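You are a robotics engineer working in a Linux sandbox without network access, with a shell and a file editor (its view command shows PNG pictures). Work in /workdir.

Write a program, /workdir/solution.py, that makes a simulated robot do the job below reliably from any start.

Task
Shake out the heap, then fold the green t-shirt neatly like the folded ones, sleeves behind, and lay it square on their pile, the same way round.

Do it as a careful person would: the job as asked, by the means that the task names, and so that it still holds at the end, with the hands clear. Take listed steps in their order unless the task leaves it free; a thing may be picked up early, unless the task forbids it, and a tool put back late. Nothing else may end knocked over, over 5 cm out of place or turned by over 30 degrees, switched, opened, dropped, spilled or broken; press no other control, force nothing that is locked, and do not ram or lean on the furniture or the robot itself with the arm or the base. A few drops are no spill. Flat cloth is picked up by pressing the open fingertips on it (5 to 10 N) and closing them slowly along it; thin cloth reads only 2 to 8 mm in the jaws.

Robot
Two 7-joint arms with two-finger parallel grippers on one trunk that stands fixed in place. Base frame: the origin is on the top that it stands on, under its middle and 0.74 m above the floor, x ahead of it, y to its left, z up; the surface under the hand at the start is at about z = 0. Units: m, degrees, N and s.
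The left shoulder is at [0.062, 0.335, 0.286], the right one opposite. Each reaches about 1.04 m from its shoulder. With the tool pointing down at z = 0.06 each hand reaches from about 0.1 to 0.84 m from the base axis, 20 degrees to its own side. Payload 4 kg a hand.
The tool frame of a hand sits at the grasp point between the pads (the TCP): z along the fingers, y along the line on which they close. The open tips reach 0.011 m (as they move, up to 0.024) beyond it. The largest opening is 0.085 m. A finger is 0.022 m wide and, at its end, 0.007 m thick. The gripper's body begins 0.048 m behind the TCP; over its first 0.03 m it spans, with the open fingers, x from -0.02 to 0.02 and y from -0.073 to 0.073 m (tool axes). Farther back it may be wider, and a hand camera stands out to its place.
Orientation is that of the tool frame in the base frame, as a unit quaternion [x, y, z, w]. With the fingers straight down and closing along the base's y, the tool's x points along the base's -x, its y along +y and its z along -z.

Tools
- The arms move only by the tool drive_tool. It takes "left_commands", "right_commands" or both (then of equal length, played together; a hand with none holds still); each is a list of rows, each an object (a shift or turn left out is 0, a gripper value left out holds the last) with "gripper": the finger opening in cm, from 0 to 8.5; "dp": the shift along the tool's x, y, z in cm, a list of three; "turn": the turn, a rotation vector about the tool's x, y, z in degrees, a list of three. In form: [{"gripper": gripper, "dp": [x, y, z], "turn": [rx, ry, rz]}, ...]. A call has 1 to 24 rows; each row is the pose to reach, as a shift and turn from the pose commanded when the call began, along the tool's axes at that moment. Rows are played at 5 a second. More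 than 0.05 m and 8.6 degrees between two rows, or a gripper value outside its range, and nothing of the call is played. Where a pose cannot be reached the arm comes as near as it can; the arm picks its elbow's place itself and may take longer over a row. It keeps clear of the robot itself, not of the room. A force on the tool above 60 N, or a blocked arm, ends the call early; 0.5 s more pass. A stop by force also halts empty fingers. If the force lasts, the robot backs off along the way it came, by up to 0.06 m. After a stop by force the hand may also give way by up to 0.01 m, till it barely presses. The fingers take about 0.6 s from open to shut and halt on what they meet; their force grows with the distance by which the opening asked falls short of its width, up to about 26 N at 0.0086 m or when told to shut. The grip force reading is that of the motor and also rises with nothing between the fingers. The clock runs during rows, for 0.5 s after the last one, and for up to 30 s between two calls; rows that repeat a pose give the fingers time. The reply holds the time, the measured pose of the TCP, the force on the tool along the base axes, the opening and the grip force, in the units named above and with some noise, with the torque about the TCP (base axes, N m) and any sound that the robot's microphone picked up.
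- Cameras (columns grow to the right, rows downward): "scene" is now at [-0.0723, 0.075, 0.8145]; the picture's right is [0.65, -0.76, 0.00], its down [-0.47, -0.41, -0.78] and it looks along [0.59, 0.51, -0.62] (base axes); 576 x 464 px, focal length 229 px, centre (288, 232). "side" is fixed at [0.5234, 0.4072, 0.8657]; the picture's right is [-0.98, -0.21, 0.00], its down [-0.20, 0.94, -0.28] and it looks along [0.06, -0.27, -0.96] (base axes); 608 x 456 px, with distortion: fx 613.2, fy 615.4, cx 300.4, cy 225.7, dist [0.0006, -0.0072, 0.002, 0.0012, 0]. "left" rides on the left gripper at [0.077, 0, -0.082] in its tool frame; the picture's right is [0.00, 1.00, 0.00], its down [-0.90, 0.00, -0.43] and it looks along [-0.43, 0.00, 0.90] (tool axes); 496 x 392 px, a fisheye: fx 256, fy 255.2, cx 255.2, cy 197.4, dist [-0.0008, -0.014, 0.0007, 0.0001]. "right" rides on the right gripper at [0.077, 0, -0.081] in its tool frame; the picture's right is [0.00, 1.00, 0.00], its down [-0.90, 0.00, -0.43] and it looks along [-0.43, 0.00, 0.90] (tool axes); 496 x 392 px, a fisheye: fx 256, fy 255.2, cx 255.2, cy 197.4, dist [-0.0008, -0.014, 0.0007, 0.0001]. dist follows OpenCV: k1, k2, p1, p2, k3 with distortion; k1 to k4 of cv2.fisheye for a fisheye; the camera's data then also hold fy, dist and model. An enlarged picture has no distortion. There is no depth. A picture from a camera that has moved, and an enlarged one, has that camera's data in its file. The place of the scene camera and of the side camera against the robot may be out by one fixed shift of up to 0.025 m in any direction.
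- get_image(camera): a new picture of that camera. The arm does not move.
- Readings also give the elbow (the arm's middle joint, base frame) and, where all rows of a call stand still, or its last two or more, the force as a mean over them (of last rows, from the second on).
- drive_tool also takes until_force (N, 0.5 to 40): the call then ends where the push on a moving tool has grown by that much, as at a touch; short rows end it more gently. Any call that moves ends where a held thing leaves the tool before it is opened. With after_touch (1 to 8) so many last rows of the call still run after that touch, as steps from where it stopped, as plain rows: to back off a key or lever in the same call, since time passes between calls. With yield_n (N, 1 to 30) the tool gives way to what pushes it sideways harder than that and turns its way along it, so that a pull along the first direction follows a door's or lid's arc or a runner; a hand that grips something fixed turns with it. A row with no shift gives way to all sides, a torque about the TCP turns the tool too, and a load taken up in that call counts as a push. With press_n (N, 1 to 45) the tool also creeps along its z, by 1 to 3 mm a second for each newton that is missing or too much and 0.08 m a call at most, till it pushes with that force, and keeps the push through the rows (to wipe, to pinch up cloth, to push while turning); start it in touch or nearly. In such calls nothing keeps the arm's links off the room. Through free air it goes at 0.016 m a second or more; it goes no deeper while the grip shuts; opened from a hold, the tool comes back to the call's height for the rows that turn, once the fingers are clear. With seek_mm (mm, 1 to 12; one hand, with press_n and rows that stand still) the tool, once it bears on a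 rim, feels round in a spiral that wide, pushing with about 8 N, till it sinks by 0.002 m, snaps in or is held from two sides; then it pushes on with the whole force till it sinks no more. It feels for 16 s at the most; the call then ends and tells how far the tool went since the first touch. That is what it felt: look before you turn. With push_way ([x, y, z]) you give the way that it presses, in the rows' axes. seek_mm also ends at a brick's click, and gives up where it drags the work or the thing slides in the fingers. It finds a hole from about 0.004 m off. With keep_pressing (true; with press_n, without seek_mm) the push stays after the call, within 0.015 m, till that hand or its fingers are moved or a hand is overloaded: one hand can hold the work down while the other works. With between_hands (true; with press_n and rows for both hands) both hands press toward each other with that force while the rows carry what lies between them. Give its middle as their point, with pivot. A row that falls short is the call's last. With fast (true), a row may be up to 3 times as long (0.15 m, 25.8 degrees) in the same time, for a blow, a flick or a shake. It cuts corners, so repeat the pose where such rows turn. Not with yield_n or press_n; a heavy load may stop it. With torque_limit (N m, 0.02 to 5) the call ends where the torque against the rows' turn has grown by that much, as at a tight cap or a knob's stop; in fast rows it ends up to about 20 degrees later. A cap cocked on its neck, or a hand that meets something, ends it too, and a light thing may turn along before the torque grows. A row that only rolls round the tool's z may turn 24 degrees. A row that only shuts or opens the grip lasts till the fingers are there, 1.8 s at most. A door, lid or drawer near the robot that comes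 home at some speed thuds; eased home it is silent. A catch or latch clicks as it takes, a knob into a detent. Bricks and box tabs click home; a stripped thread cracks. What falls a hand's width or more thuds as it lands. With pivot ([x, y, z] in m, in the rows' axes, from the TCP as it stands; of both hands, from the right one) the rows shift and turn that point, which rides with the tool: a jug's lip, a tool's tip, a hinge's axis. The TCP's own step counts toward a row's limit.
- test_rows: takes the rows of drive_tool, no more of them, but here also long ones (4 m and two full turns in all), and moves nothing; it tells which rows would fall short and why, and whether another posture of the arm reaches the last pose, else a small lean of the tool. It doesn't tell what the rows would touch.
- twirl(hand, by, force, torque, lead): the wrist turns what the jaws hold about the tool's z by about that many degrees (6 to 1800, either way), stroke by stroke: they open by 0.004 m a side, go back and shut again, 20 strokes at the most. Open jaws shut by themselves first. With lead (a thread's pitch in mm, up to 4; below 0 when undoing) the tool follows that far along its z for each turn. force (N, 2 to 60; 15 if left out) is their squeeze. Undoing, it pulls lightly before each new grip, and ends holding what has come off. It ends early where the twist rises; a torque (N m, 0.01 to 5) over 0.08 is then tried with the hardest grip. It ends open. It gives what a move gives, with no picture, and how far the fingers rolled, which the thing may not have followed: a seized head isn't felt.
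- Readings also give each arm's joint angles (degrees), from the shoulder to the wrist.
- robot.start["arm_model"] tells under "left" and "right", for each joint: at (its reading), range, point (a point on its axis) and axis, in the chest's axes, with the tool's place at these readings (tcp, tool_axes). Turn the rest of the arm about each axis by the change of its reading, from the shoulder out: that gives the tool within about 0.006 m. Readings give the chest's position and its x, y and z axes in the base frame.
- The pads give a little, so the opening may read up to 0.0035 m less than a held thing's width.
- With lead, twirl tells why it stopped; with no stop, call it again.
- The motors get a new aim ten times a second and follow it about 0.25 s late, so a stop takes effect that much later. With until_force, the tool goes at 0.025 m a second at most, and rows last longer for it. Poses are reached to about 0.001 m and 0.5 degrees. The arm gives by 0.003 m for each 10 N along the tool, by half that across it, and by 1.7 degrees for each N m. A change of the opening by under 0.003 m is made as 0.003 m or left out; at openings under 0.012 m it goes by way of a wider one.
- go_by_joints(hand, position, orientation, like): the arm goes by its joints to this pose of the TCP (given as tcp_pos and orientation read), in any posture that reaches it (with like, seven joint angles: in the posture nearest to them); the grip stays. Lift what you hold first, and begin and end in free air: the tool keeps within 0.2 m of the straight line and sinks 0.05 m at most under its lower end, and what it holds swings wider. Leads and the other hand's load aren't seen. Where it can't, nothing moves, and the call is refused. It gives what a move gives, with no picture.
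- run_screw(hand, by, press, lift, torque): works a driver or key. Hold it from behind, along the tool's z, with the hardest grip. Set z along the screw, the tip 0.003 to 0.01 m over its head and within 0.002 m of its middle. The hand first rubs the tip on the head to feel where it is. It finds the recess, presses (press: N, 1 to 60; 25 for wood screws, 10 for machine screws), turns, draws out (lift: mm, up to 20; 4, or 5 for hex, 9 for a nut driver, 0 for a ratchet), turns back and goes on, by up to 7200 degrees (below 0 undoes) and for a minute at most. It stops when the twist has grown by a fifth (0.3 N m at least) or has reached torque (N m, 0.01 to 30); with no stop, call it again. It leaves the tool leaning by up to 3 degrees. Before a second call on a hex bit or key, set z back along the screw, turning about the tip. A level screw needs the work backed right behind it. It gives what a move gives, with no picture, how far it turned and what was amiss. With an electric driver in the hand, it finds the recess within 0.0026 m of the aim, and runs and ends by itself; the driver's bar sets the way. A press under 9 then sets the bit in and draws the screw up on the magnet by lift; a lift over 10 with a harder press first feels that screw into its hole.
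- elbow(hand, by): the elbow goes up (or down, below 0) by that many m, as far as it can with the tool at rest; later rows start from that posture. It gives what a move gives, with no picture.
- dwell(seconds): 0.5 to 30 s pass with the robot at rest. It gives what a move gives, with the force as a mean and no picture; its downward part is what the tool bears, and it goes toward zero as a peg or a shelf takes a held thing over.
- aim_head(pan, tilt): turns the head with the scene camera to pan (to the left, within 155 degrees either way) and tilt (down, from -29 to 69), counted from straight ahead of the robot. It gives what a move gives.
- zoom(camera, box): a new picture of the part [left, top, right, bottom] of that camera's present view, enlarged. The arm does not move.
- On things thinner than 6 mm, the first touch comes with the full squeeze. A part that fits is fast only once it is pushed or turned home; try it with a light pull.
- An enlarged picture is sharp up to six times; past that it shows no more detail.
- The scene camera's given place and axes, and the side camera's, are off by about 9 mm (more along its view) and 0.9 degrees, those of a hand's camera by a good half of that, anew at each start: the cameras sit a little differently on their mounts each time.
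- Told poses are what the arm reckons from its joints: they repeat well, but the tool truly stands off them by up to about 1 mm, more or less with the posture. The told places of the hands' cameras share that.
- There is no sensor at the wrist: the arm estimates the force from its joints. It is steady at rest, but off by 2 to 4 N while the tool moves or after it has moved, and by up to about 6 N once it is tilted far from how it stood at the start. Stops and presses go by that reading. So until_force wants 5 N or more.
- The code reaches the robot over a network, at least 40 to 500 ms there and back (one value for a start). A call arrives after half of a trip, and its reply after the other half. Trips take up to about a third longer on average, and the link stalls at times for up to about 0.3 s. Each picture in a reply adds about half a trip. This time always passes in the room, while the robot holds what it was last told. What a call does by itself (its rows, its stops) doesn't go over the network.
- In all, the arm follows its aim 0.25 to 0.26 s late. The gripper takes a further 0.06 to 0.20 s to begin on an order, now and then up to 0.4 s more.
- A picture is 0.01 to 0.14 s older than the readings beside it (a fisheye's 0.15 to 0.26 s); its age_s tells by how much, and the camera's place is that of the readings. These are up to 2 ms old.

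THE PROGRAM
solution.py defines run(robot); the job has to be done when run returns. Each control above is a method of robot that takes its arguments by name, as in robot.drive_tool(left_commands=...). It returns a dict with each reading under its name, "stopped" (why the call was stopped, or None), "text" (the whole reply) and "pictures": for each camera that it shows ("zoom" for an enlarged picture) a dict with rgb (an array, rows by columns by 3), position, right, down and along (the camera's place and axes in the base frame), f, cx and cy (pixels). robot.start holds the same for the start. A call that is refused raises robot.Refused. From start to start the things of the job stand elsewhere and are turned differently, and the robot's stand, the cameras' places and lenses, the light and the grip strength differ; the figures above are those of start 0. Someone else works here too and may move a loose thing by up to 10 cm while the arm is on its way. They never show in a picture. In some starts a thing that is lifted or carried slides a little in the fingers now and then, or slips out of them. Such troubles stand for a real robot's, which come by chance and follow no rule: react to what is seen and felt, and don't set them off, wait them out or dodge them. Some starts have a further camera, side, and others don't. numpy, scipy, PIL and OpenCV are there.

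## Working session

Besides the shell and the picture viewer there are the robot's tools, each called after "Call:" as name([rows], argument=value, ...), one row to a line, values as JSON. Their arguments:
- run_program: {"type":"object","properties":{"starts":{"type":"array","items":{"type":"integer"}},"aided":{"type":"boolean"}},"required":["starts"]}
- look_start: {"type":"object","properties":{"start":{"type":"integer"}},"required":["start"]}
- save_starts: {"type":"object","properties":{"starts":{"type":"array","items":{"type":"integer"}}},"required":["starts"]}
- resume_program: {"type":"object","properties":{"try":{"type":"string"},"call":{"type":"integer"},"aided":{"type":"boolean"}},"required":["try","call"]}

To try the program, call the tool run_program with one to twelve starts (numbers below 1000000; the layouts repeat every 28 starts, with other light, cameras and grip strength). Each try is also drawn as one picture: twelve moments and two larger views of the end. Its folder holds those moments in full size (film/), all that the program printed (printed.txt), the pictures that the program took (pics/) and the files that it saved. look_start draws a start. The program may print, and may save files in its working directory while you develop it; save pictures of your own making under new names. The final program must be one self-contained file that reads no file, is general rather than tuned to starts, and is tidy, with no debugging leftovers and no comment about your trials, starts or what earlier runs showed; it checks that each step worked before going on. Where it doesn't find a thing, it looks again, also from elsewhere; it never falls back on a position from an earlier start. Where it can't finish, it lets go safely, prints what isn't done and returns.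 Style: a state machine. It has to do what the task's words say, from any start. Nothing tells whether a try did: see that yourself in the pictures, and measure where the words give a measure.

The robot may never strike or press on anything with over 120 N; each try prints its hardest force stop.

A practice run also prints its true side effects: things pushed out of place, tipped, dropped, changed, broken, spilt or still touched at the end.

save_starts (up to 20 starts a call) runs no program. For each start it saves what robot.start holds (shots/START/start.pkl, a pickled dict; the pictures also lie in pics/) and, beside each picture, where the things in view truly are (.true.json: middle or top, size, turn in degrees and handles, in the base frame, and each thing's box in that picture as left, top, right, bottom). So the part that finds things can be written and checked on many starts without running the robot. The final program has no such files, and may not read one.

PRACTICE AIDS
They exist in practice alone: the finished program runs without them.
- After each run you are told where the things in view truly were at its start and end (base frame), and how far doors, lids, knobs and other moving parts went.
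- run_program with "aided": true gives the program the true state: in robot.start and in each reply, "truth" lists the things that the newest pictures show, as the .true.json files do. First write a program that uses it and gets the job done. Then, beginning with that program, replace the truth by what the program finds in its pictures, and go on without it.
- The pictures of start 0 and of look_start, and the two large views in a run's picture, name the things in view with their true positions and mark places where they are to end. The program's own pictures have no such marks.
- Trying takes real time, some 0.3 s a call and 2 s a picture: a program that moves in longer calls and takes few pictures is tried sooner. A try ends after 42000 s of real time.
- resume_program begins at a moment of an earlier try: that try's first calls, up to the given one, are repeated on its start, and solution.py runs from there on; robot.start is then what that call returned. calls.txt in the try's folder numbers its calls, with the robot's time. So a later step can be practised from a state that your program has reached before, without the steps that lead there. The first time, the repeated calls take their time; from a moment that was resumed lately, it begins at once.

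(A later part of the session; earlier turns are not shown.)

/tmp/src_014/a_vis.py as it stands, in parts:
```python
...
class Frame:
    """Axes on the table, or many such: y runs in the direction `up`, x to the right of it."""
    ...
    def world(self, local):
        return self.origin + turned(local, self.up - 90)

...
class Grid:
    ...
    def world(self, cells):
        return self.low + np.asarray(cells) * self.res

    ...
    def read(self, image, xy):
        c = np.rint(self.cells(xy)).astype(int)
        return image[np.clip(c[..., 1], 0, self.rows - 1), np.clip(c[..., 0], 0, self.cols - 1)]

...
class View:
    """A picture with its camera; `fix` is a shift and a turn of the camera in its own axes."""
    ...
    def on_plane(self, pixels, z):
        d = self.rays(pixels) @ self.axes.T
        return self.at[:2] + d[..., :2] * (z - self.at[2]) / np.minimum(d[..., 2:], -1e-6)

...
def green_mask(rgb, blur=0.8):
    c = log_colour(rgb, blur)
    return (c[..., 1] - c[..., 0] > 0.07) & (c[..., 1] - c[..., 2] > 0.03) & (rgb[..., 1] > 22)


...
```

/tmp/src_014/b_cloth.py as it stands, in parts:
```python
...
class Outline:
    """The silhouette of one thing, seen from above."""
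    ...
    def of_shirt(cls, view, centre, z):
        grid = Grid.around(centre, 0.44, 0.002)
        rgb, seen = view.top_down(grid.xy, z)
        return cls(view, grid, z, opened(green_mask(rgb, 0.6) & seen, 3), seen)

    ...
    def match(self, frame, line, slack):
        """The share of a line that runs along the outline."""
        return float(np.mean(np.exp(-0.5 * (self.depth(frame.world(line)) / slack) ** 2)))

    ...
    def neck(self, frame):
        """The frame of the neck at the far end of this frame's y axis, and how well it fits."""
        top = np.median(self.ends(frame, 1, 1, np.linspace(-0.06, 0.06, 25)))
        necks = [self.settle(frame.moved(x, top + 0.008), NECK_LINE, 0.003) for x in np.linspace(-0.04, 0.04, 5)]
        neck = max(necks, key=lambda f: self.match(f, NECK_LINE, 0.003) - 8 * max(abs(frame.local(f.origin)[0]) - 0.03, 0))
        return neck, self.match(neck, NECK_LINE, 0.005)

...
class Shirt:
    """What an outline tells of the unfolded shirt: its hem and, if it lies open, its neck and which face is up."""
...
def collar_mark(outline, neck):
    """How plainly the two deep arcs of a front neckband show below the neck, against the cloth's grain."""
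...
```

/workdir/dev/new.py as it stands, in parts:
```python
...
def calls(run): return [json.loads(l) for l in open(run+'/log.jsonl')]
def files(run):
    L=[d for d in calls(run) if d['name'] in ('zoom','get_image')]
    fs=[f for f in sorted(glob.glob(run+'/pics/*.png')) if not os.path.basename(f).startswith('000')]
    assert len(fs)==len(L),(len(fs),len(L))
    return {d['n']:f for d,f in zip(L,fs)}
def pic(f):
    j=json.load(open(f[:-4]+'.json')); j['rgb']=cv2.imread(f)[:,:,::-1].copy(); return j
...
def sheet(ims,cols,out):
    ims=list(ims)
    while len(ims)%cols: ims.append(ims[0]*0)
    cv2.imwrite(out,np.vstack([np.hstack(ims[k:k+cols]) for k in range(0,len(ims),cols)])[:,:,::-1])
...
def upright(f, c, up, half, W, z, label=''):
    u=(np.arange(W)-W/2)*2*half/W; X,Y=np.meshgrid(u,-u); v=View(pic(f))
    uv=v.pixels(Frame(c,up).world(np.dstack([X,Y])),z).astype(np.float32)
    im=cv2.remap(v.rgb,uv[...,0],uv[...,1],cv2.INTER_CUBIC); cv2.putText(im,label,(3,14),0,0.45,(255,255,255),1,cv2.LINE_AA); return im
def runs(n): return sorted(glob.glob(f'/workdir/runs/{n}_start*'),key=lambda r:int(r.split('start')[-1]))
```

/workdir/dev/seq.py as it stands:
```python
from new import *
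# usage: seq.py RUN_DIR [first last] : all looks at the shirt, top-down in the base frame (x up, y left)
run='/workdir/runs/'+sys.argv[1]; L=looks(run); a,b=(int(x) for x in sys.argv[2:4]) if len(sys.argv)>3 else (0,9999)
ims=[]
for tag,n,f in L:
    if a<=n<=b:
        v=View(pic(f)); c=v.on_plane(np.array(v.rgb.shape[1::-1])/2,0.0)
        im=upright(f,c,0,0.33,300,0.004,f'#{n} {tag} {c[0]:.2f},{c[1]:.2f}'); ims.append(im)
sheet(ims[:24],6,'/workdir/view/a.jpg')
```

View /workdir/view/a.jpg

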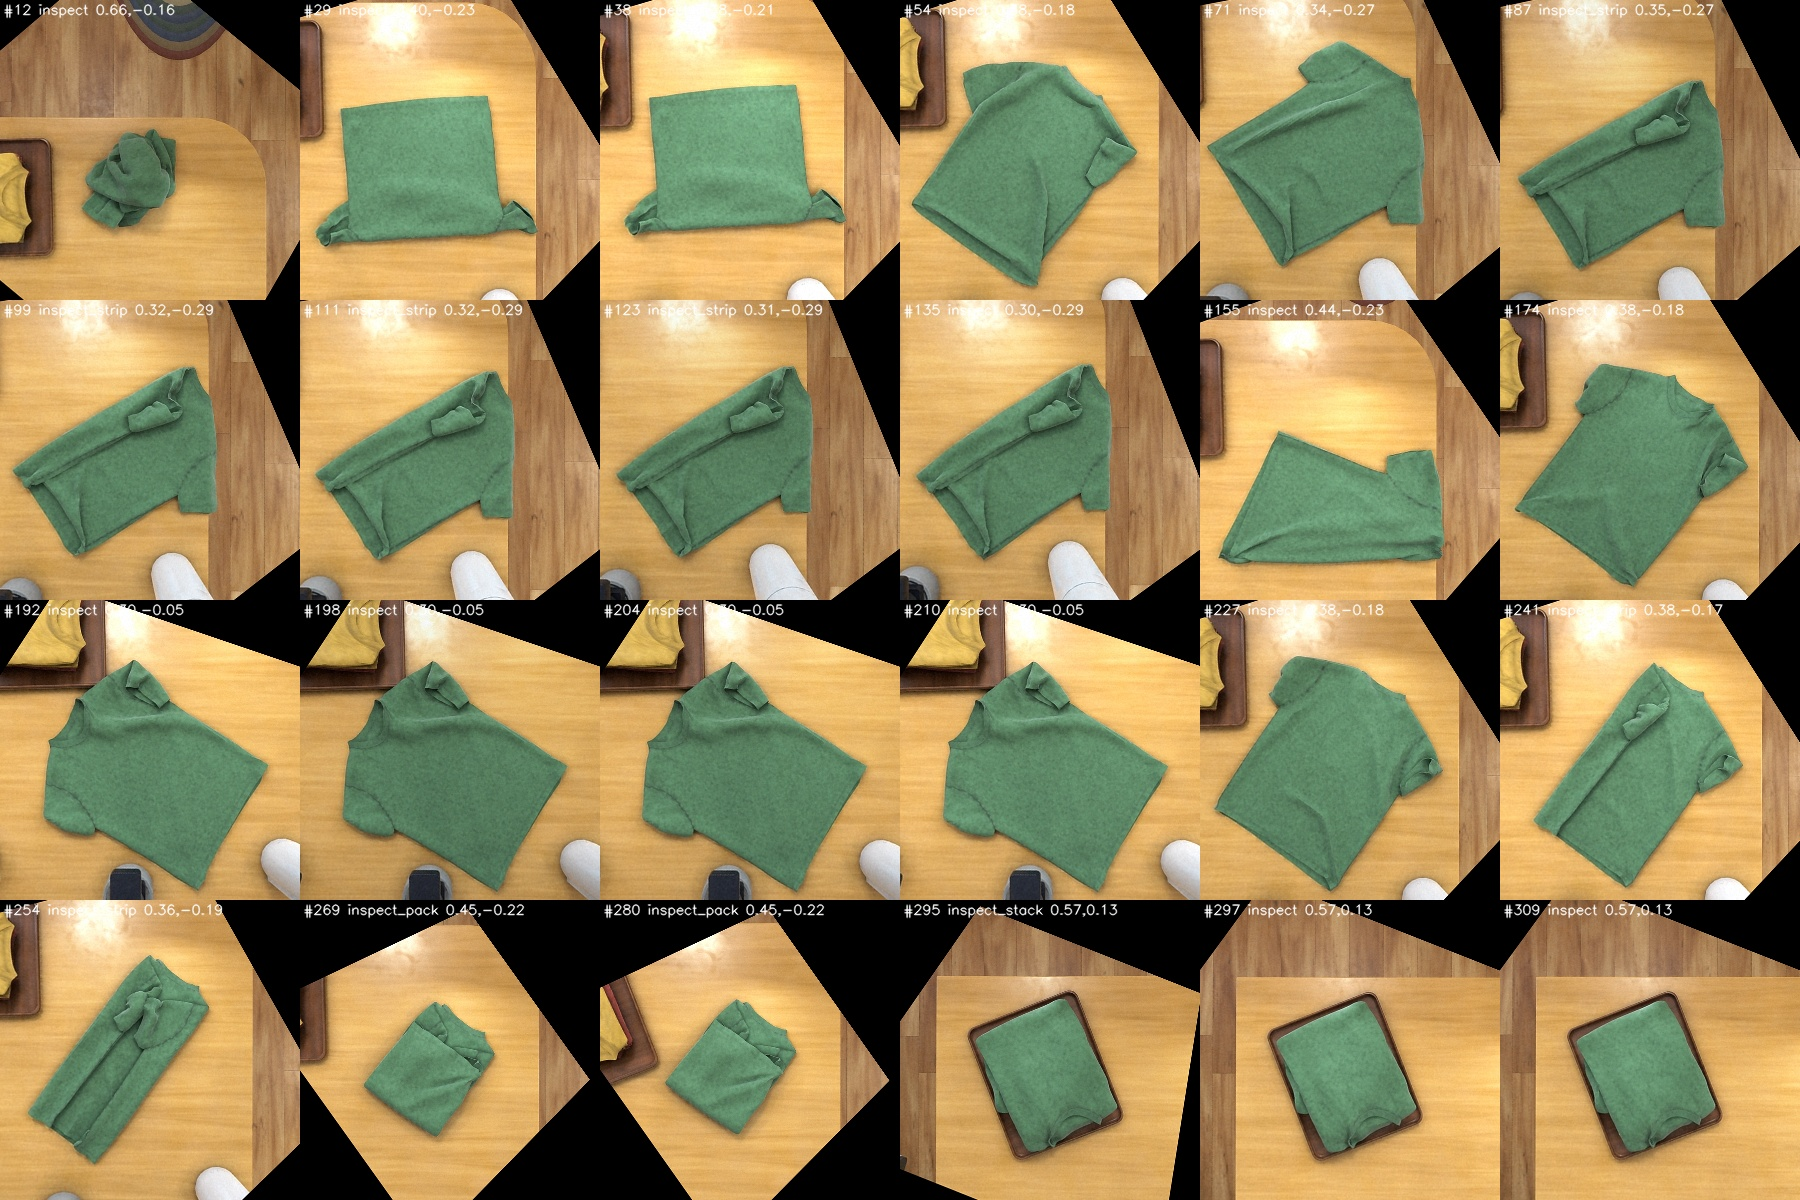

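```bash
cd /workdir && grep -vE "^  |^headings|^still|^GLANCE|^TRAY|^PILE|^STATE inspect|^ \[" runs/014_start106/debug.txt | cut -c1-190 | sed -n 1,125p; python3 dev/seq.py 014_start106 0 400
```

```text
STATE survey 0.0
TABLE [-0.538  0.109  0.094  0.75   0.193  0.751  0.67   0.28   0.671  0.181  0.039 -0.459] green [0.442 0.32 ]
LOOK inspect call 12 area 0.028 True
SHIRT hem 0.343 width 0.176 neck 0.553 len 0.137 skew 5.271 mark 0.558 at [0.512 0.378] -80.681
STATE shake_out 28.4
PLAN shake 0.05 [0.29 0.27] -50.0
pinch {'left': array([ 0.367,  0.317,  0.006, 50.   ,  0.   ,  0.   ,  0.051]), 'right': array([ 0.576,  0.299,  0.011, 80.   ,  4.168, 23.635,  0.051])} 0.011
FAILED shake_out stopped in row 6 (right hand): the held thing left the tool; the commanded pose is now the measured one 
LOOK inspect call 29 area 0.046 True
SHIRT hem 0.496 width 0.226 neck 0.595 len 0.165 skew 7.601 mark 1.159 at [0.516 0.288] -143.13
STATE shake_out 72.0
PLAN shake 0.05 [0.29 0.27] -50.0
pinch {'left': array([ 0.338,  0.318,  0.006, 55.   ,  0.   ,  0.   ,  0.051]), 'right': array([ 0.519,  0.084,  0.006, 15.   , -0.   ,  0.   ,  0.051])} 0.038
FAILED shake_out the right hand holds no cloth 
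LOOK inspect call 42 area 0.046 True
SHIRT hem 0.537 width 0.284 neck 0.527 len 0.222 skew 7.609 mark 1.109 at [0.488 0.291] -118.082
STATE shake_out 103.6
PLAN shake 0.072 [0.245 0.285] -45.0
pinch {'left': array([ 0.343,  0.334,  0.006, 40.   ,  0.   ,  0.   ,  0.051]), 'right': array([ 0.516,  0.089,  0.006, 15.   , -0.   ,  0.   ,  0.051])} 0.04
SPAN 0.337
LOOK inspect call 59 area 0.071 True
SHIRT hem 0.653 width 0.397 neck 0.753 len 0.239 skew 2.373 mark 0.613 at [0.215 0.263] -44.235
STATE shake_out 158.6
PLAN shake -0.029 [0.125 0.015] 35.0
pinch {'left': array([ 0.36 ,  0.414,  0.006, -5.   ,  0.   , -0.   ,  0.051]), 'right': array([  0.166,   0.082,   0.006, -25.   ,   0.   ,   0.   ,   0.051])} 0.04
SPAN 0.418
FAILED shake_out the left arm fell short 
LOOK inspect call 78 area 0.061 True
SHIRT hem 0.715 width 0.368 neck 0.664 len 0.205 skew 4.113 mark 0.77 at [0.405 0.227] -175.072
STATE shake_out 235.3
PLAN shake -0.018 [0.125 0.015] 35.0
pinch {'left': array([  0.39 ,   0.418,   0.006, -55.   ,   0.   ,  -0.   ,   0.051]), 'right': array([  0.162,   0.081,   0.006, -25.   ,   0.   ,   0.   ,   0.051])} 0.04
SPAN 0.39
FAILED shake_out the left arm fell short 
LOOK inspect call 99 area 0.083 True
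SHIRT hem 0.882 width 0.311 neck 0.627 len 0.251 skew 4.138 mark 0.876 at [0.402 0.185] -143.28
STATE calibrate 305.0
FIX [-1.351 -1.217 -0.353  0.295 -0.356 -0.823] rms 1.062 before 2.241
LOOK inspect call 110 area 0.083 True
SHIRT hem 0.881 width 0.312 neck 0.634 len 0.25 skew 4.35 mark 0.71 at [0.396 0.188] -142.931
STATE spread 344.7
PLAN final -0.034 [0.245 0.   ] 60.0 side 1 span 0.288 rooms [ 0.013 -0.009] 0.002 [-0.001 -0.001]
pinch {'left': array([  0.304,   0.295,   0.007, -57.281,  -3.243,   5.048,   0.045]), 'right': array([  0.456,   0.056,   0.006, -57.281,   0.   ,  -0.   ,   0.045])} 0.029
LOOK inspect call 126 area 0.137 True
SHIRT hem 0.921 width 0.313 neck 0.915 len 0.441 skew 0.77 mark 1.002 at [ 0.223 -0.032] 58.644
BITE shifted 0.06 -0.02
BITE shifted 0.045 -0.02
BITE shifted 0.035 0.0
BITE shifted 0.02 0.0
ready True room 0.003 -0.007
STATE fold_side 400.1
BITE shifted 0.06 -0.02
BITE shifted 0.045 -0.02
BITE shifted 0.035 0.0
BITE shifted 0.02 0.0
FOLD side 1 half 0.085 {'left': array([0.15, 0.35]), 'right': array([0.123, 0.016])}
pinch {'left': array([ 0.557,  0.174,  0.006, 58.644, -0.   ,  0.   ,  0.055]), 'right': array([ 0.356, -0.094,  0.006, 58.644, -0.   ,  0.   ,  0.046])} 0.04
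LOOK inspect_strip call 140 area 0.105 True
STRIP shift [ 0.013 -0.003  2.057] neck 0.857 edges [[-0.159 -0.159 -0.159 -0.157 -0.157 -0.157 -0.156 -0.158 -0.211 -0.225 -0.224 -0.168]
BITE shifted 0.0 -0.04
BITE shifted 0.0 -0.04
BITE shifted 0.035 0.0
BITE shifted 0.02 0.0
STATE fold_side 433.7
BITE shifted 0.0 -0.04
BITE shifted 0.0 -0.04
BITE shifted 0.035 0.0
BITE shifted 0.02 0.0
BITE shifted 0.0 -0.04
BITE shifted 0.0 -0.04
BITE shifted 0.035 0.0
BITE shifted 0.02 0.0
FOLD side -1 half 0.09 {'left': array([-0.123,  0.336]), 'right': array([-0.124,  0.019])}
pinch {'left': array([  0.28 ,   0.317,   0.01 ,  60.701,  -8.809, -15.697,   0.055]), 'right': array([ 0.127,  0.039,  0.006, 60.701,  0.   ,  0.   ,  0.046])} 0.008
LOOK inspect_strip call 153 area 0.079 True
STRIP shift [-0.026 -0.004 -3.555] neck 0.932 edges [[-0.073 -0.078 -0.082 -0.086 -0.087 -0.089 -0.089 -0.104 -0.114 -0.124 -0.112 -0.098]
STATE fold_side 469.0
FOLD side -1 half 0.083 {'right': array([-0.081,  0.332])}
pinch {'right': array([ 0.297,  0.305,  0.006, 57.145,  0.   ,  0.   ,  0.055])} 0.04
LOOK inspect_strip call 165 area 0.076 True
STRIP shift [-0.001  0.005  0.944] neck 0.82 edges [[-0.059 -0.064 -0.071 -0.074 -0.076 -0.078 -0.08  -0.097 -0.103 -0.103 -0.084 -0.088]
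STATE fold_hem 512.1
pinch {'left': array([  0.17 ,   0.018,   0.01 , -26.558,   1.45 ,   2.901,   0.053]), 'right': array([  0.292,  -0.049,   0.013, -26.558, -14.651,  10.949,   0.053])} 0.018
LOOK inspect_pack call 180 area 0.041 True
PACK [0.321 0.156] 65.001 size 0.201 0.228 stray 0.012 neck 0.026
PLAN stack 0.041 pack [-0.  -0.3  0. ] tray [   0.395    0.27  -109.2    -70.   ] room 0.021 0.168 19.081
STATE draw_pack 564.3
pinch {'left': array([  0.265,   0.205,   0.013, -24.999,  -3.314,   7.091,   0.057]), 'right': array([  0.401,   0.14 ,   0.015, -24.999, -14.19 ,  12.162,   0.057])} 0.018
LOOK inspect_pack call 195 area 0.041 True
PACK [ 0.185 -0.124] 62.427 size 0.199 0.228 stray 0.014 neck 0.026
PLAN stack 0.079 pack None tray [   0.41    0.24 -119.2   -80.  ] room 0.018 0.155 15.841
STATE fetch_tray 613.0
LOOK inspect_pack call 207 area 0.041 True
PACK [ 0.186 -0.124] 63.476 size 0.2 0.227 stray 0.012 neck 0.029
STATE start_over 661.9
LOOK inspect call 208 area 0.042 True
SHIRT hem 0.548 width 0.208 neck 0.697 len 0.206 skew 9.58 mark 0.546 at [ 0.347 -0.033] 161.166
STATE return_tray 661.9
LOOK inspect call 219 area 0.042 True
SHIRT hem 0.55 width 0.208 neck 0.702 len 0.206 skew 9.616 mark 0.646 at [ 0.347 -0.032] 161.538
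STATE return_tray 716.0
LOOK inspect call 224 area 0.042 True
SHIRT hem 0.55 width 0.209 neck 0.697 len 0.206 skew 9.572 mark 0.617 at [ 0.347 -0.032] 161.623
STATE shake_out 741.5
PLAN shake -0.018 [0.125 0.015] 35.0
pinch {'left': array([  0.346,  -0.004,   0.006, -90.   ,  -0.   ,   0.   ,   0.051]), 'right': array([  0.121,  -0.074,   0.006, -75.   ,   0.   ,   0.   ,   0.051])} 0.017
FAILED shake_out the left arm fell short 
LOOK inspect call 240 area 0.043 True
SHIRT hem 0.469 width 0.199 neck 0.77 len 0.204 skew 8.576 mark 0.899 at [ 0.285 -0.131] 149.325
STATE shake_out 803.6
PLAN shake -0.018 [0.125 0.015] 35.0
pinch {'left': array([  0.338,   0.021,   0.006, -50.   ,   0.   ,  -0.   ,   0.051]), 'right': array([  0.116,  -0.081,   0.006, -70.   ,   0.   ,   0.   ,   0.051])} 0.014
FAILED shake_out the left arm fell short 
FAILED attempt the left arm fell short
LOOK inspect call 257 area 0.043 True
SHIRT hem 0.47 width 0.206 neck 0.758 len 0.202 skew 9.871 mark 0.818 at [ 0.273 -0.132] 149.211
STATE shake_out 865.6
PLAN shake -0.018 [0.125 0.015] 35.0
pinch {'left': array([  0.338,   0.003,   0.006, -65.   ,   0.   ,  -0.   ,   0.051]), 'right': array([  0.103,  -0.083,   0.006, -75.   ,   0.   ,   0.   ,   0.051])} 0.007
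FAILED shake_out the left arm fell short 
LOOK inspect call 273 area 0.043 True
SHIRT hem 0.469 width 0.199 neck 0.766 len 0.201 skew 11.018 mark 0.698 at [ 0.26  -0.136] 148.903
STATE fetch 928.0
DRAG 0.058
pinch {'left': array([  0.333,  -0.02 ,   0.006, -90.   ,  -0.   ,   0.   ,   0.051])} 0.04
```

View /workdir/view/a.jpg

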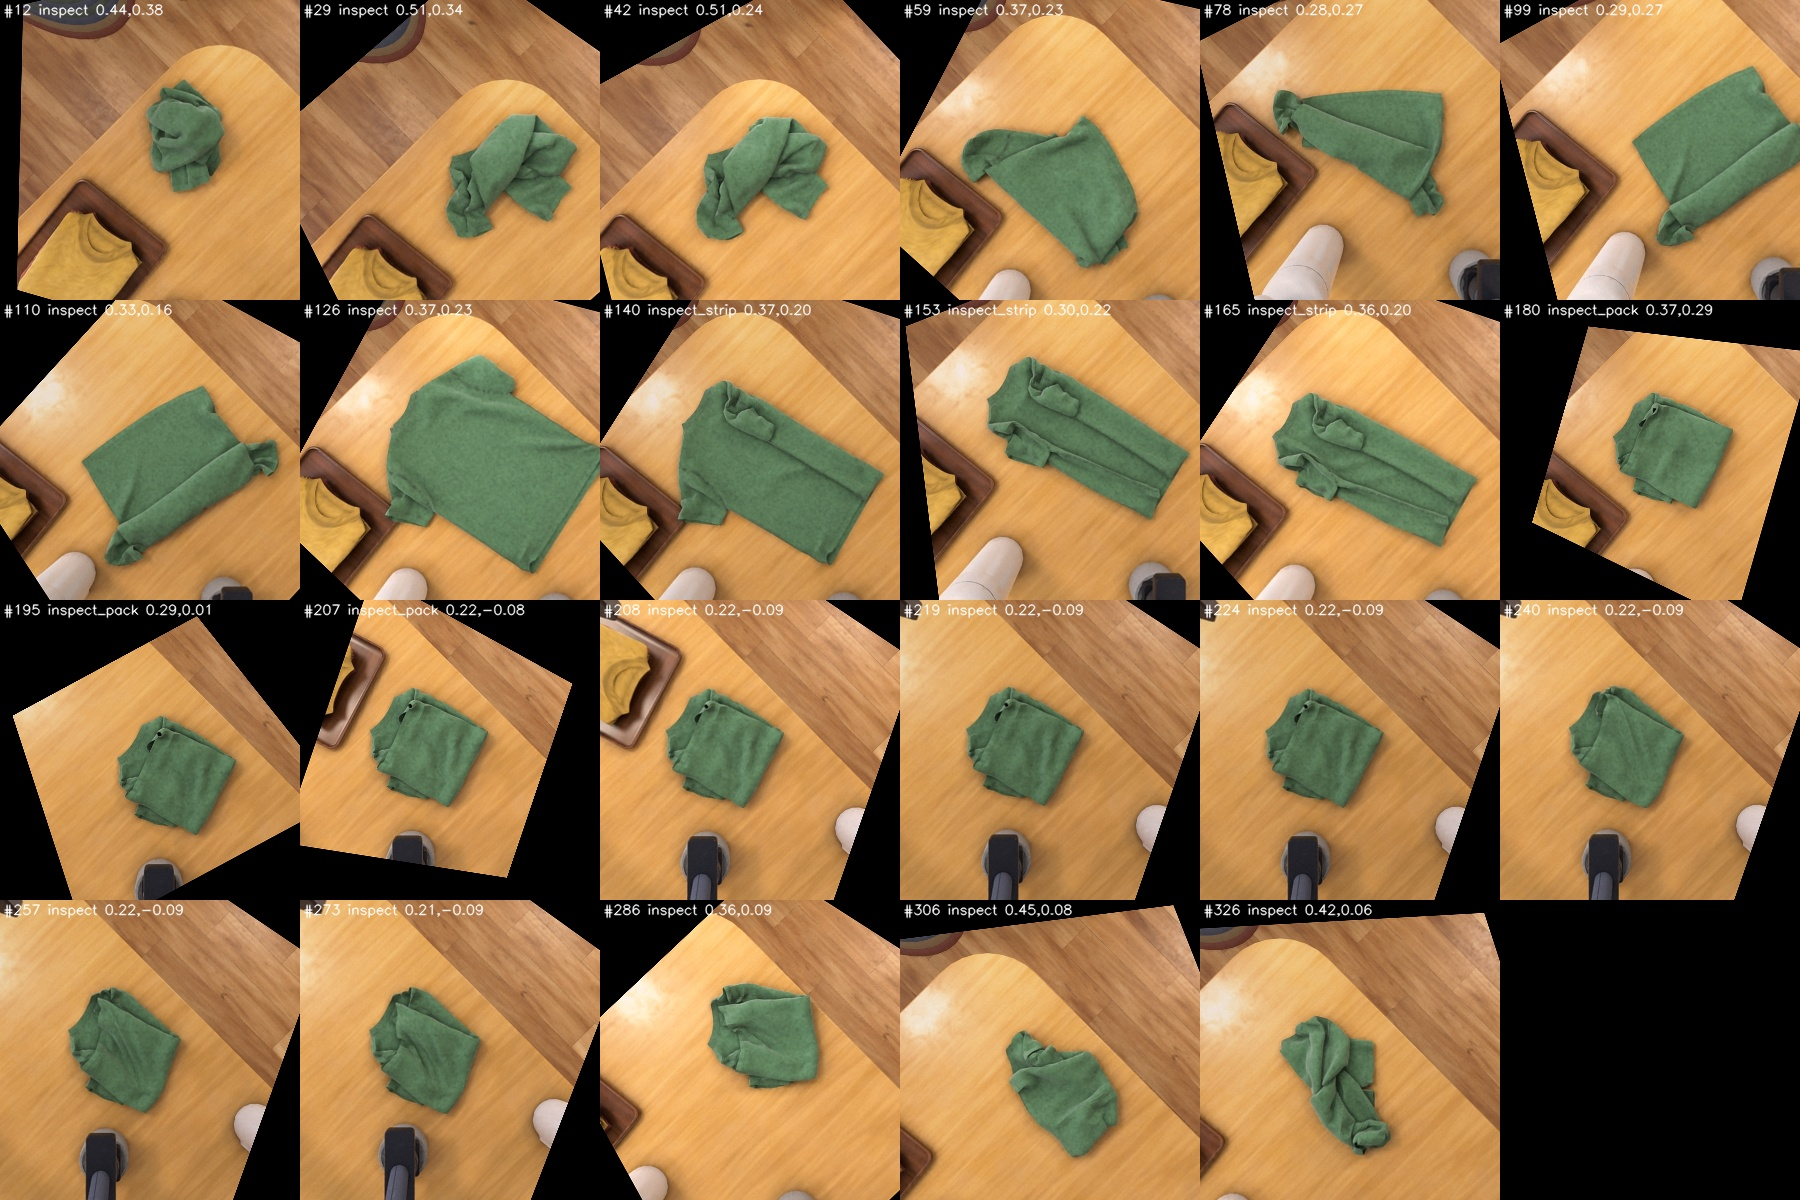

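```bash
cd /workdir && cat > dev/short.py <<'E'
from new import *
for run in runs(sys.argv[1]):
    C=calls(run)
    for k,d in enumerate(C):
        t=d['rep'].get('text','')
        if d['name']=='drive_tool' and re.search('short|near as|not reach|clear of',t):
            print(run[-9:],d['n'],len(next(v for kk,v in d['kw'].items() if 'comm' in kk)),'|',' / '.join(l for l in t.split('\n') if re.search('short|near as|reach|clear of',l))[:330])
            r=d['rep']; print('      ',r['left_tcp_pos'],[int(a) for a in r['left_joint angles']],r['right_tcp_pos'],[int(a) for a in r['right_joint angles']])
E
python3 dev/short.py 014 | head -70
```

```text
4_start91 195 14 | right hand out of reach, approached as far as the arm can: row 6 (row 6: the arm would meet the other arm; short by 0.025 m and 2.0 degrees)
       [0.2378, -0.2871, 0.2022] [82, 48, 20, 52, -14, 77, -34] [0.2854, -0.4093, 0.2717] [-24, -12, 0, 124, -3, 61, 9]
4_start91 201 14 | right hand out of reach, approached as far as the arm can: row 6 (row 6: the arm would meet the other arm; short by 0.025 m and 2.0 degrees)
       [0.238, -0.2861, 0.2025] [82, 48, 19, 53, -14, 76, -34] [0.2862, -0.4082, 0.2726] [-25, -12, -1, 124, -3, 61, 9]
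4_start91 207 14 | right hand out of reach, approached as far as the arm can: row 6 (row 6: the arm would meet the other arm; short by 0.026 m and 2.0 degrees)
       [0.2389, -0.2877, 0.2015] [81, 48, 18, 52, -13, 77, -34] [0.2875, -0.4092, 0.2722] [-23, -12, 0, 124, -3, 61, 10]
_start100 651 7 | right hand out of reach, approached as far as the arm can: row 2 (row 2: joint 4 at its end (1 is at the shoulder); short by 0.009 m and 6.0 degrees)
       [0.4498, 0.5552, 0.3038] [-28, 20, 2, 82, -1, 77, 31] [0.8589, -0.0447, 0.0822] [21, 82, 13, 3, -9, 72, 104]
_start100 652 6 | right hand out of reach, approached as far as the arm can: row 1 (row 1: joint 4 at its end (1 is at the shoulder); short by 0.008 m and 5.0 degrees)
       [0.4497, 0.5552, 0.3038] [-28, 20, 2, 82, -1, 77, 31] [0.8581, -0.0458, 0.0809] [21, 82, 13, 1, -9, 73, 104]
_start106 71 19 | left hand out of reach, approached as far as the arm can: row 12 (row 12: joint 4 at its end (1 is at the shoulder); short by 0.012 m and 1.0 degrees)
       [0.1344, 0.2685, 0.1487] [46, 0, 7, 145, 0, 50, -99] [0.3619, -0.0762, 0.1376] [26, 25, -18, 110, 11, 46, -10]
_start106 92 19 | left hand out of reach, approached as far as the arm can: row 13 (row 13: joint 4 at its end (1 is at the shoulder); short by 0.011 m and 1.0 degrees)
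       [0.1194, 0.2394, 0.1234] [0, 21, -70, 144, 22, 46, -103] [0.3313, -0.0794, 0.1133] [29, 26, -18, 116, 12, 39, -11]
_start106 93 12 | left hand out of reach, approached as far as the arm can: row 2 (row 2: joint 4 at its end (1 is at the shoulder); short by 0.01 m and 2.0 degrees)
       [0.1365, 0.2483, 0.1218] [-10, 35, -87, 145, 36, 55, -118] [0.3169, -0.0653, 0.1099] [33, 26, -16, 116, 11, 38, -19]
_start106 94 9 | left hand out of reach, approached as far as the arm can: row 1 (row 1: joint 4 at its end (1 is at the shoulder); short by 0.007 m and 0.0 degrees)
       [0.1378, 0.2476, 0.1197] [-9, 37, -87, 144, 37, 56, -119] [0.3166, -0.0643, 0.1024] [33, 27, -16, 117, 11, 37, -19]
_start106 235 16 | right hand out of reach, approached as far as the arm can: row 2 (row 2: joint 4 at its end (1 is at the shoulder); short by 0.006 m and 5.0 degrees)
       [0.3513, -0.0011, 0.0401] [29, 44, -18, 100, 4, 42, 43] [0.1171, -0.0759, 0.0368] [95, 28, 14, 145, -5, 2, -152]
_start106 251 15 | right hand out of reach, approached as far as the arm can: row 2 (row 2: joint 4, 7 at its end (1 is at the shoulder); short by 0.003 m and 2.0 degrees)
       [0.3421, 0.023, 0.0422] [24, 42, -22, 106, 6, 38, 2] [0.1126, -0.0819, 0.0391] [97, 28, 13, 144, 16, 5, -171]
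_start106 252 6 | right hand out of reach, approached as far as the arm can: row 4 (row 4: joint 4, 7 at its end (1 is at the shoulder); short by 0.007 m and 1.0 degrees)
       [0.3462, 0.0236, 0.0553] [23, 41, -22, 105, 5, 40, 3] [0.1121, -0.0806, 0.0472] [99, 26, 14, 144, 16, 6, -172]
_start106 268 15 | right hand out of reach, approached as far as the arm can: row 2 (row 2: joint 4, 7 at its end (1 is at the shoulder); short by 0.007 m and 6.0 degrees)
       [0.3415, 0.0048, 0.0402] [31, 42, -15, 103, 0, 40, 22] [0.0999, -0.0833, 0.0356] [93, 28, 8, 144, 13, 5, -175]
_start106 299 19 | left hand out of reach, approached as far as the arm can: row 17 (row 17: joint 4, 7 at its end (1 is at the shoulder); short by 0.017 m and 4.0 degrees)
       [0.0697, 0.1521, 0.0426] [74, 29, -20, 145, 32, 20, -175] [0.229, -0.0935, 0.0401] [36, 30, -18, 136, 24, 14, -44]
_start106 319 19 | left hand out of reach, approached as far as the arm can: row 16 (row 16: joint 4, 7 at its end (1 is at the shoulder); short by 0.012 m and 1.0 degrees)
       [0.0633, 0.1831, 0.0485] [48, 42, -57, 144, 53, 39, -175] [0.2583, -0.1136, 0.042] [37, 30, -13, 133, 22, 18, 116]
```

```bash
cd /workdir && for s in 84 94 108; do echo == $s; grep -E "^(SHIRT|PLAN (sh|fi|sw)|FAILED|ready|SPAN|DRAG|STATE (fetch|start))" runs/014_start$s/debug.txt | cut -c1-150; done; python3 dev/seq.py 014_start84 0 270
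```

```text
== 84
SHIRT hem 0.341 width 0.172 neck 0.627 len 0.134 skew 0.91 mark 0.378 at [0.691 0.377] -110.12
STATE fetch 25.9
DRAG 0.056
SHIRT hem 0.531 width 0.302 neck 0.783 len 0.169 skew 18.418 mark 0.553 at [0.618 0.193] 110.986
PLAN shake 0.075 [0.2  0.09] -10.0
SPAN 0.407
SHIRT hem 0.798 width 0.413 neck 0.692 len 0.266 skew 6.23 mark 0.896 at [0.167 0.088] -12.205
PLAN shake 0.073 [0.185 0.12 ] -15.0
SPAN 0.445
SHIRT hem 0.647 width 0.443 neck 0.772 len 0.147 skew 7.94 mark 0.604 at [0.156 0.057] -11.474
PLAN shake 0.073 [0.185 0.105] -15.0
SPAN 0.415
SHIRT hem 0.634 width 0.433 neck 0.746 len 0.215 skew 4.968 mark 0.99 at [0.147 0.087] -25.841
STATE fetch 250.2
DRAG 0.073
SHIRT hem 0.582 width 0.347 neck 0.782 len 0.234 skew 12.4 mark 0.57 at [0.214 0.094] -2.289
PLAN shake 0.073 [0.185 0.105] -15.0
SPAN 0.442
SHIRT hem 0.613 width 0.462 neck 0.759 len 0.141 skew 8.916 mark 0.616 at [0.144 0.046] -7.138
PLAN shake 0.073 [0.185 0.105] -15.0
SPAN 0.377
SHIRT hem 0.612 width 0.411 neck 0.651 len 0.087 skew 16.359 mark 0.783 at [0.157 0.116] -31.796
PLAN shake 0.073 [0.185 0.105] -15.0
SPAN 0.454
SHIRT hem 0.604 width 0.326 neck 0.638 len 0.157 skew 4.816 mark 0.656 at [0.327 0.194] -159.927
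STATE fetch 454.9
DRAG 0.074
SHIRT hem 0.624 width 0.325 neck 0.614 len 0.196 skew 8.78 mark 0.452 at [0.396 0.2  ] -142.954
PLAN shake 0.073 [0.185 0.105] -15.0
SPAN 0.387
SHIRT hem 0.788 width 0.306 neck 0.682 len 0.264 skew 5.033 mark 0.917 at [0.408 0.043] 150.423
SHIRT hem 0.803 width 0.307 neck 0.665 len 0.256 skew 3.076 mark 0.567 at [0.406 0.036] 158.438
PLAN final 0.071 [0.215 0.   ] 30.0 side 1 span 0.283 rooms [0.04  0.031] 0.02 [ 0.026 -0.099]
SHIRT hem 0.876 width 0.301 neck 0.923 len 0.417 skew 3.427 mark 2.897 at [ 0.202 -0.012] 26.172
PLAN swap 0.07 [ 0.335 -0.09 ] 70.0 side -1 span 0.277 rooms [0.02  0.017] -0.025 [0.04  0.033]
SHIRT hem 0.934 width 0.306 neck 0.802 len 0.427 skew 1.418 mark 2.668 at [ 0.33  -0.111] 68.324
PLAN final 0.071 [0.215 0.   ] 30.0 side 1 span 0.282 rooms [0.04  0.031] 0.02 [ 0.026 -0.099]
SHIRT hem 0.923 width 0.306 neck 0.946 len 0.427 skew 0.122 mark 1.005 at [ 0.191 -0.009] 28.932
ready True room 0.027 0.021
STATE fetch_tray 940.1
== 94
SHIRT hem 0.346 width 0.154 neck 0.874 len 0.166 skew 20.928 mark 0.638 at [0.583 0.354] -109.935
STATE fetch 33.0
DRAG 0.061
SHIRT hem 0.515 width 0.302 neck 0.753 len 0.164 skew 12.517 mark 0.64 at [0.539 0.171] 110.502
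PLAN shake 0.073 [ 0.17  -0.045] 15.0
SPAN 0.388
SHIRT hem 0.895 width 0.318 neck 0.639 len 0.272 skew 4.818 mark 0.689 at [0.4   0.015] -159.7
SHIRT hem 0.893 width 0.318 neck 0.632 len 0.272 skew 5.217 mark 0.419 at [0.4   0.009] -169.829
PLAN final 0.07 [ 0.305 -0.12 ] 55.0 side 1 span 0.294 rooms [0.033 0.031] 0.026 [ 0.04  -0.004]
SHIRT hem 0.975 width 0.313 neck 0.801 len 0.433 skew 0.641 mark 2.087 at [ 0.295 -0.138] 55.244
PLAN final 0.07 [ 0.305 -0.12 ] 55.0 side 1 span 0.289 rooms [0.034 0.031] 0.026 [ 0.04  -0.004]
SHIRT hem 0.981 width 0.314 neck 0.872 len 0.435 skew 0.09 mark 1.783 at [ 0.292 -0.136] 53.979
PLAN final 0.07 [ 0.305 -0.12 ] 55.0 side 1 span 0.29 rooms [0.034 0.031] 0.026 [ 0.04  -0.004]
SHIRT hem 0.959 width 0.311 neck 0.79 len 0.431 skew 0.691 mark 2.31 at [ 0.291 -0.131] 56.977
PLAN final 0.07 [ 0.305 -0.12 ] 55.0 side 1 span 0.287 rooms [0.034 0.031] 0.026 [ 0.04  -0.004]
SHIRT hem 0.843 width 0.31 neck 0.831 len 0.431 skew 1.284 mark 1.687 at [ 0.287 -0.134] 53.528
PLAN swap 0.069 [ 0.32  -0.135] 65.0 side -1 span 0.286 rooms [0.022 0.009] 0.006 [0.04  0.029]
SHIRT hem 0.974 width 0.312 neck 0.947 len 0.435 skew 1.176 mark 0.832 at [ 0.31  -0.147] 64.939
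ready True room 0.007 -0.003
STATE fetch_tray 681.1
== 108
SHIRT hem 0.347 width 0.171 neck 0.642 len 0.138 skew 1.974 mark 0.489 at [0.66  0.493] -72.13
STATE fetch 29.2
DRAG 0.06
SHIRT hem 0.524 width 0.382 neck 0.674 len 0.163 skew 2.817 mark 1.049 at [0.614 0.275] 129.523
PLAN shake 0.076 [0.23  0.135] -5.0
SPAN 0.408
SHIRT hem 0.711 width 0.443 neck 0.679 len 0.274 skew 4.231 mark 0.804 at [0.207 0.187] -1.445
PLAN shake 0.075 [0.23 0.15] 0.0
SPAN 0.291
SHIRT hem 0.593 width 0.352 neck 0.728 len 0.233 skew 13.594 mark 0.983 at [0.431 0.104] 120.674
PLAN shake 0.075 [0.23 0.15] 0.0
SPAN 0.452
SHIRT hem 0.973 width 0.32 neck 0.654 len 0.297 skew 0.845 mark 0.595 at [0.476 0.078] 169.47
SHIRT hem 0.965 width 0.317 neck 0.658 len 0.296 skew 2.512 mark 0.522 at [0.471 0.076] 167.793
PLAN final 0.073 [0.23 0.  ] 35.0 side 1 span 0.293 rooms [0.036 0.065] 0.025 [ 0.026 -0.083]
SHIRT hem 0.924 width 0.31 neck 0.867 len 0.431 skew 1.153 mark 2.506 at [ 0.213 -0.017] 31.915
PLAN swap 0.064 [ 0.335 -0.09 ] 70.0 side -1 span 0.286 rooms [0.017 0.039] -0.025 [0.04  0.033]
SHIRT hem 0.985 width 0.314 neck 0.834 len 0.434 skew 0.059 mark 2.115 at [ 0.33  -0.105] 67.089
PLAN final 0.073 [0.23 0.  ] 35.0 side 1 span 0.29 rooms [0.036 0.065] 0.025 [ 0.026 -0.083]
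SHIRT hem 0.942 width 0.306 neck 0.954 len 0.436 skew 0.563 mark 0.662 at [ 0.208 -0.009] 34.124
ready True room 0.036 0.026
STATE fetch_tray 631.1
```

View /workdir/view/a.jpg

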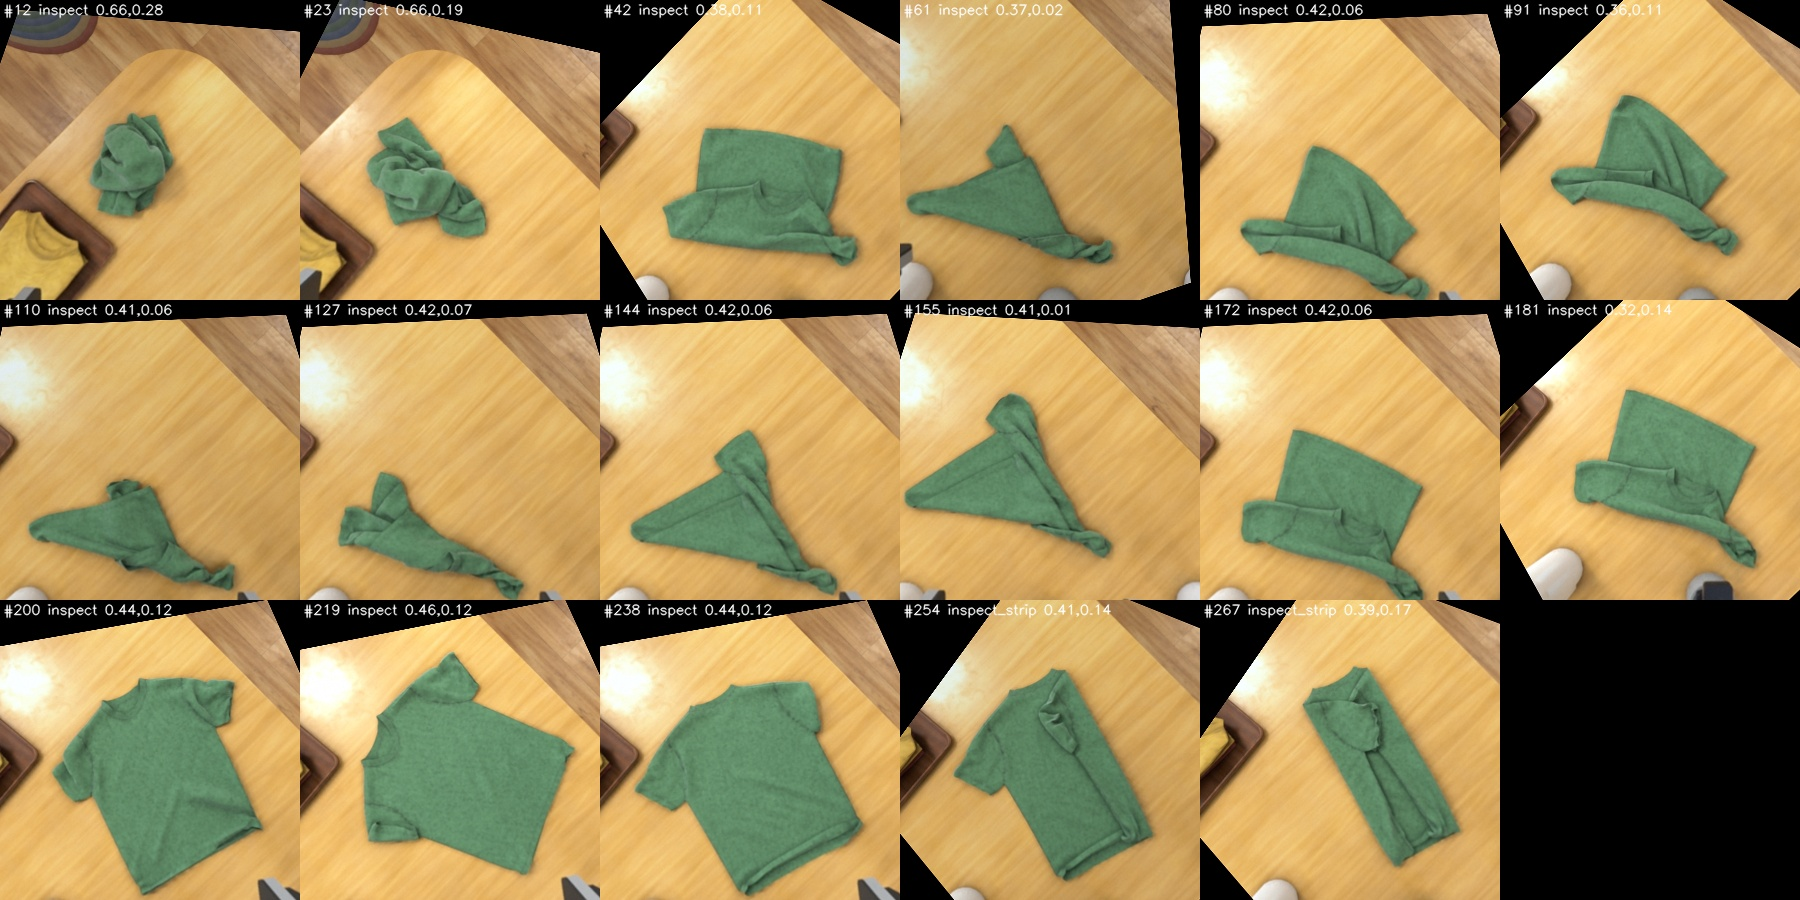

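```bash
cd /workdir && cat > dev/necks2.py <<'E'
from new import *
import pickle
out=[]
for b in sys.argv[1:]:
  for run in runs(b):
    txt=open(run+'/debug.txt').read().split('\n'); F=files(run)
    for k,l in enumerate(txt):
        m=re.match(r'LOOK inspect call (\d+)',l)
        if m and txt[k+1].startswith('SHIRT'):
            out.append((b,run.split('start')[-1],int(m.group(1)),F[int(m.group(1))]))
data=[]
for b,s,n,f in out:
    v=View(pic(f)); c=v.on_plane(np.array(v.rgb.shape[1::-1])/2,0.0); o=Outline.of_shirt(v,c,0.004)
    if not o.whole: continue
    sh=Shirt(o); neck=o.neck(sh.hem)[0]
    data.append(dict(b=b,s=s,n=n,f=f,c=c,open=sh.lies_open,hem=sh.shows_hem,neck=(neck.origin,neck.up),hemf=(sh.hem.origin,sh.hem.up),mark=collar_mark(o,neck) if sh.lies_open else 0))
pickle.dump(data,open('/tmp/inspects.pkl','wb')); print(len(data),sum(d['open'] for d in data))
ims=[]
for d in sorted([d for d in data if d['open']],key=lambda d:d['mark']):
    fr=Frame(*d['neck']); im=upright(d['f'],fr.world((0,-0.04)),fr.up,0.085,170,0.004)
    g=im.astype(np.float32); m=np.median(g[...,1][green_mask(im)]); im=np.clip((g-m)*2.5+130,0,255).astype(np.uint8)[...,1]; im=np.dstack([im]*3)[20:150].copy()
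    cv2.putText(im,f"{d['s']}#{d['n']} {d['mark']:.2f}",(2,125),0,0.42,(255,255,0),1,cv2.LINE_AA); ims.append(im)
sheet(ims,10,'/workdir/view/a.jpg')
E
time python3 dev/necks2.py 013 014
```

```text
179 48
real	0m37.968s
user	0m37.440s
sys	0m0.376s
```

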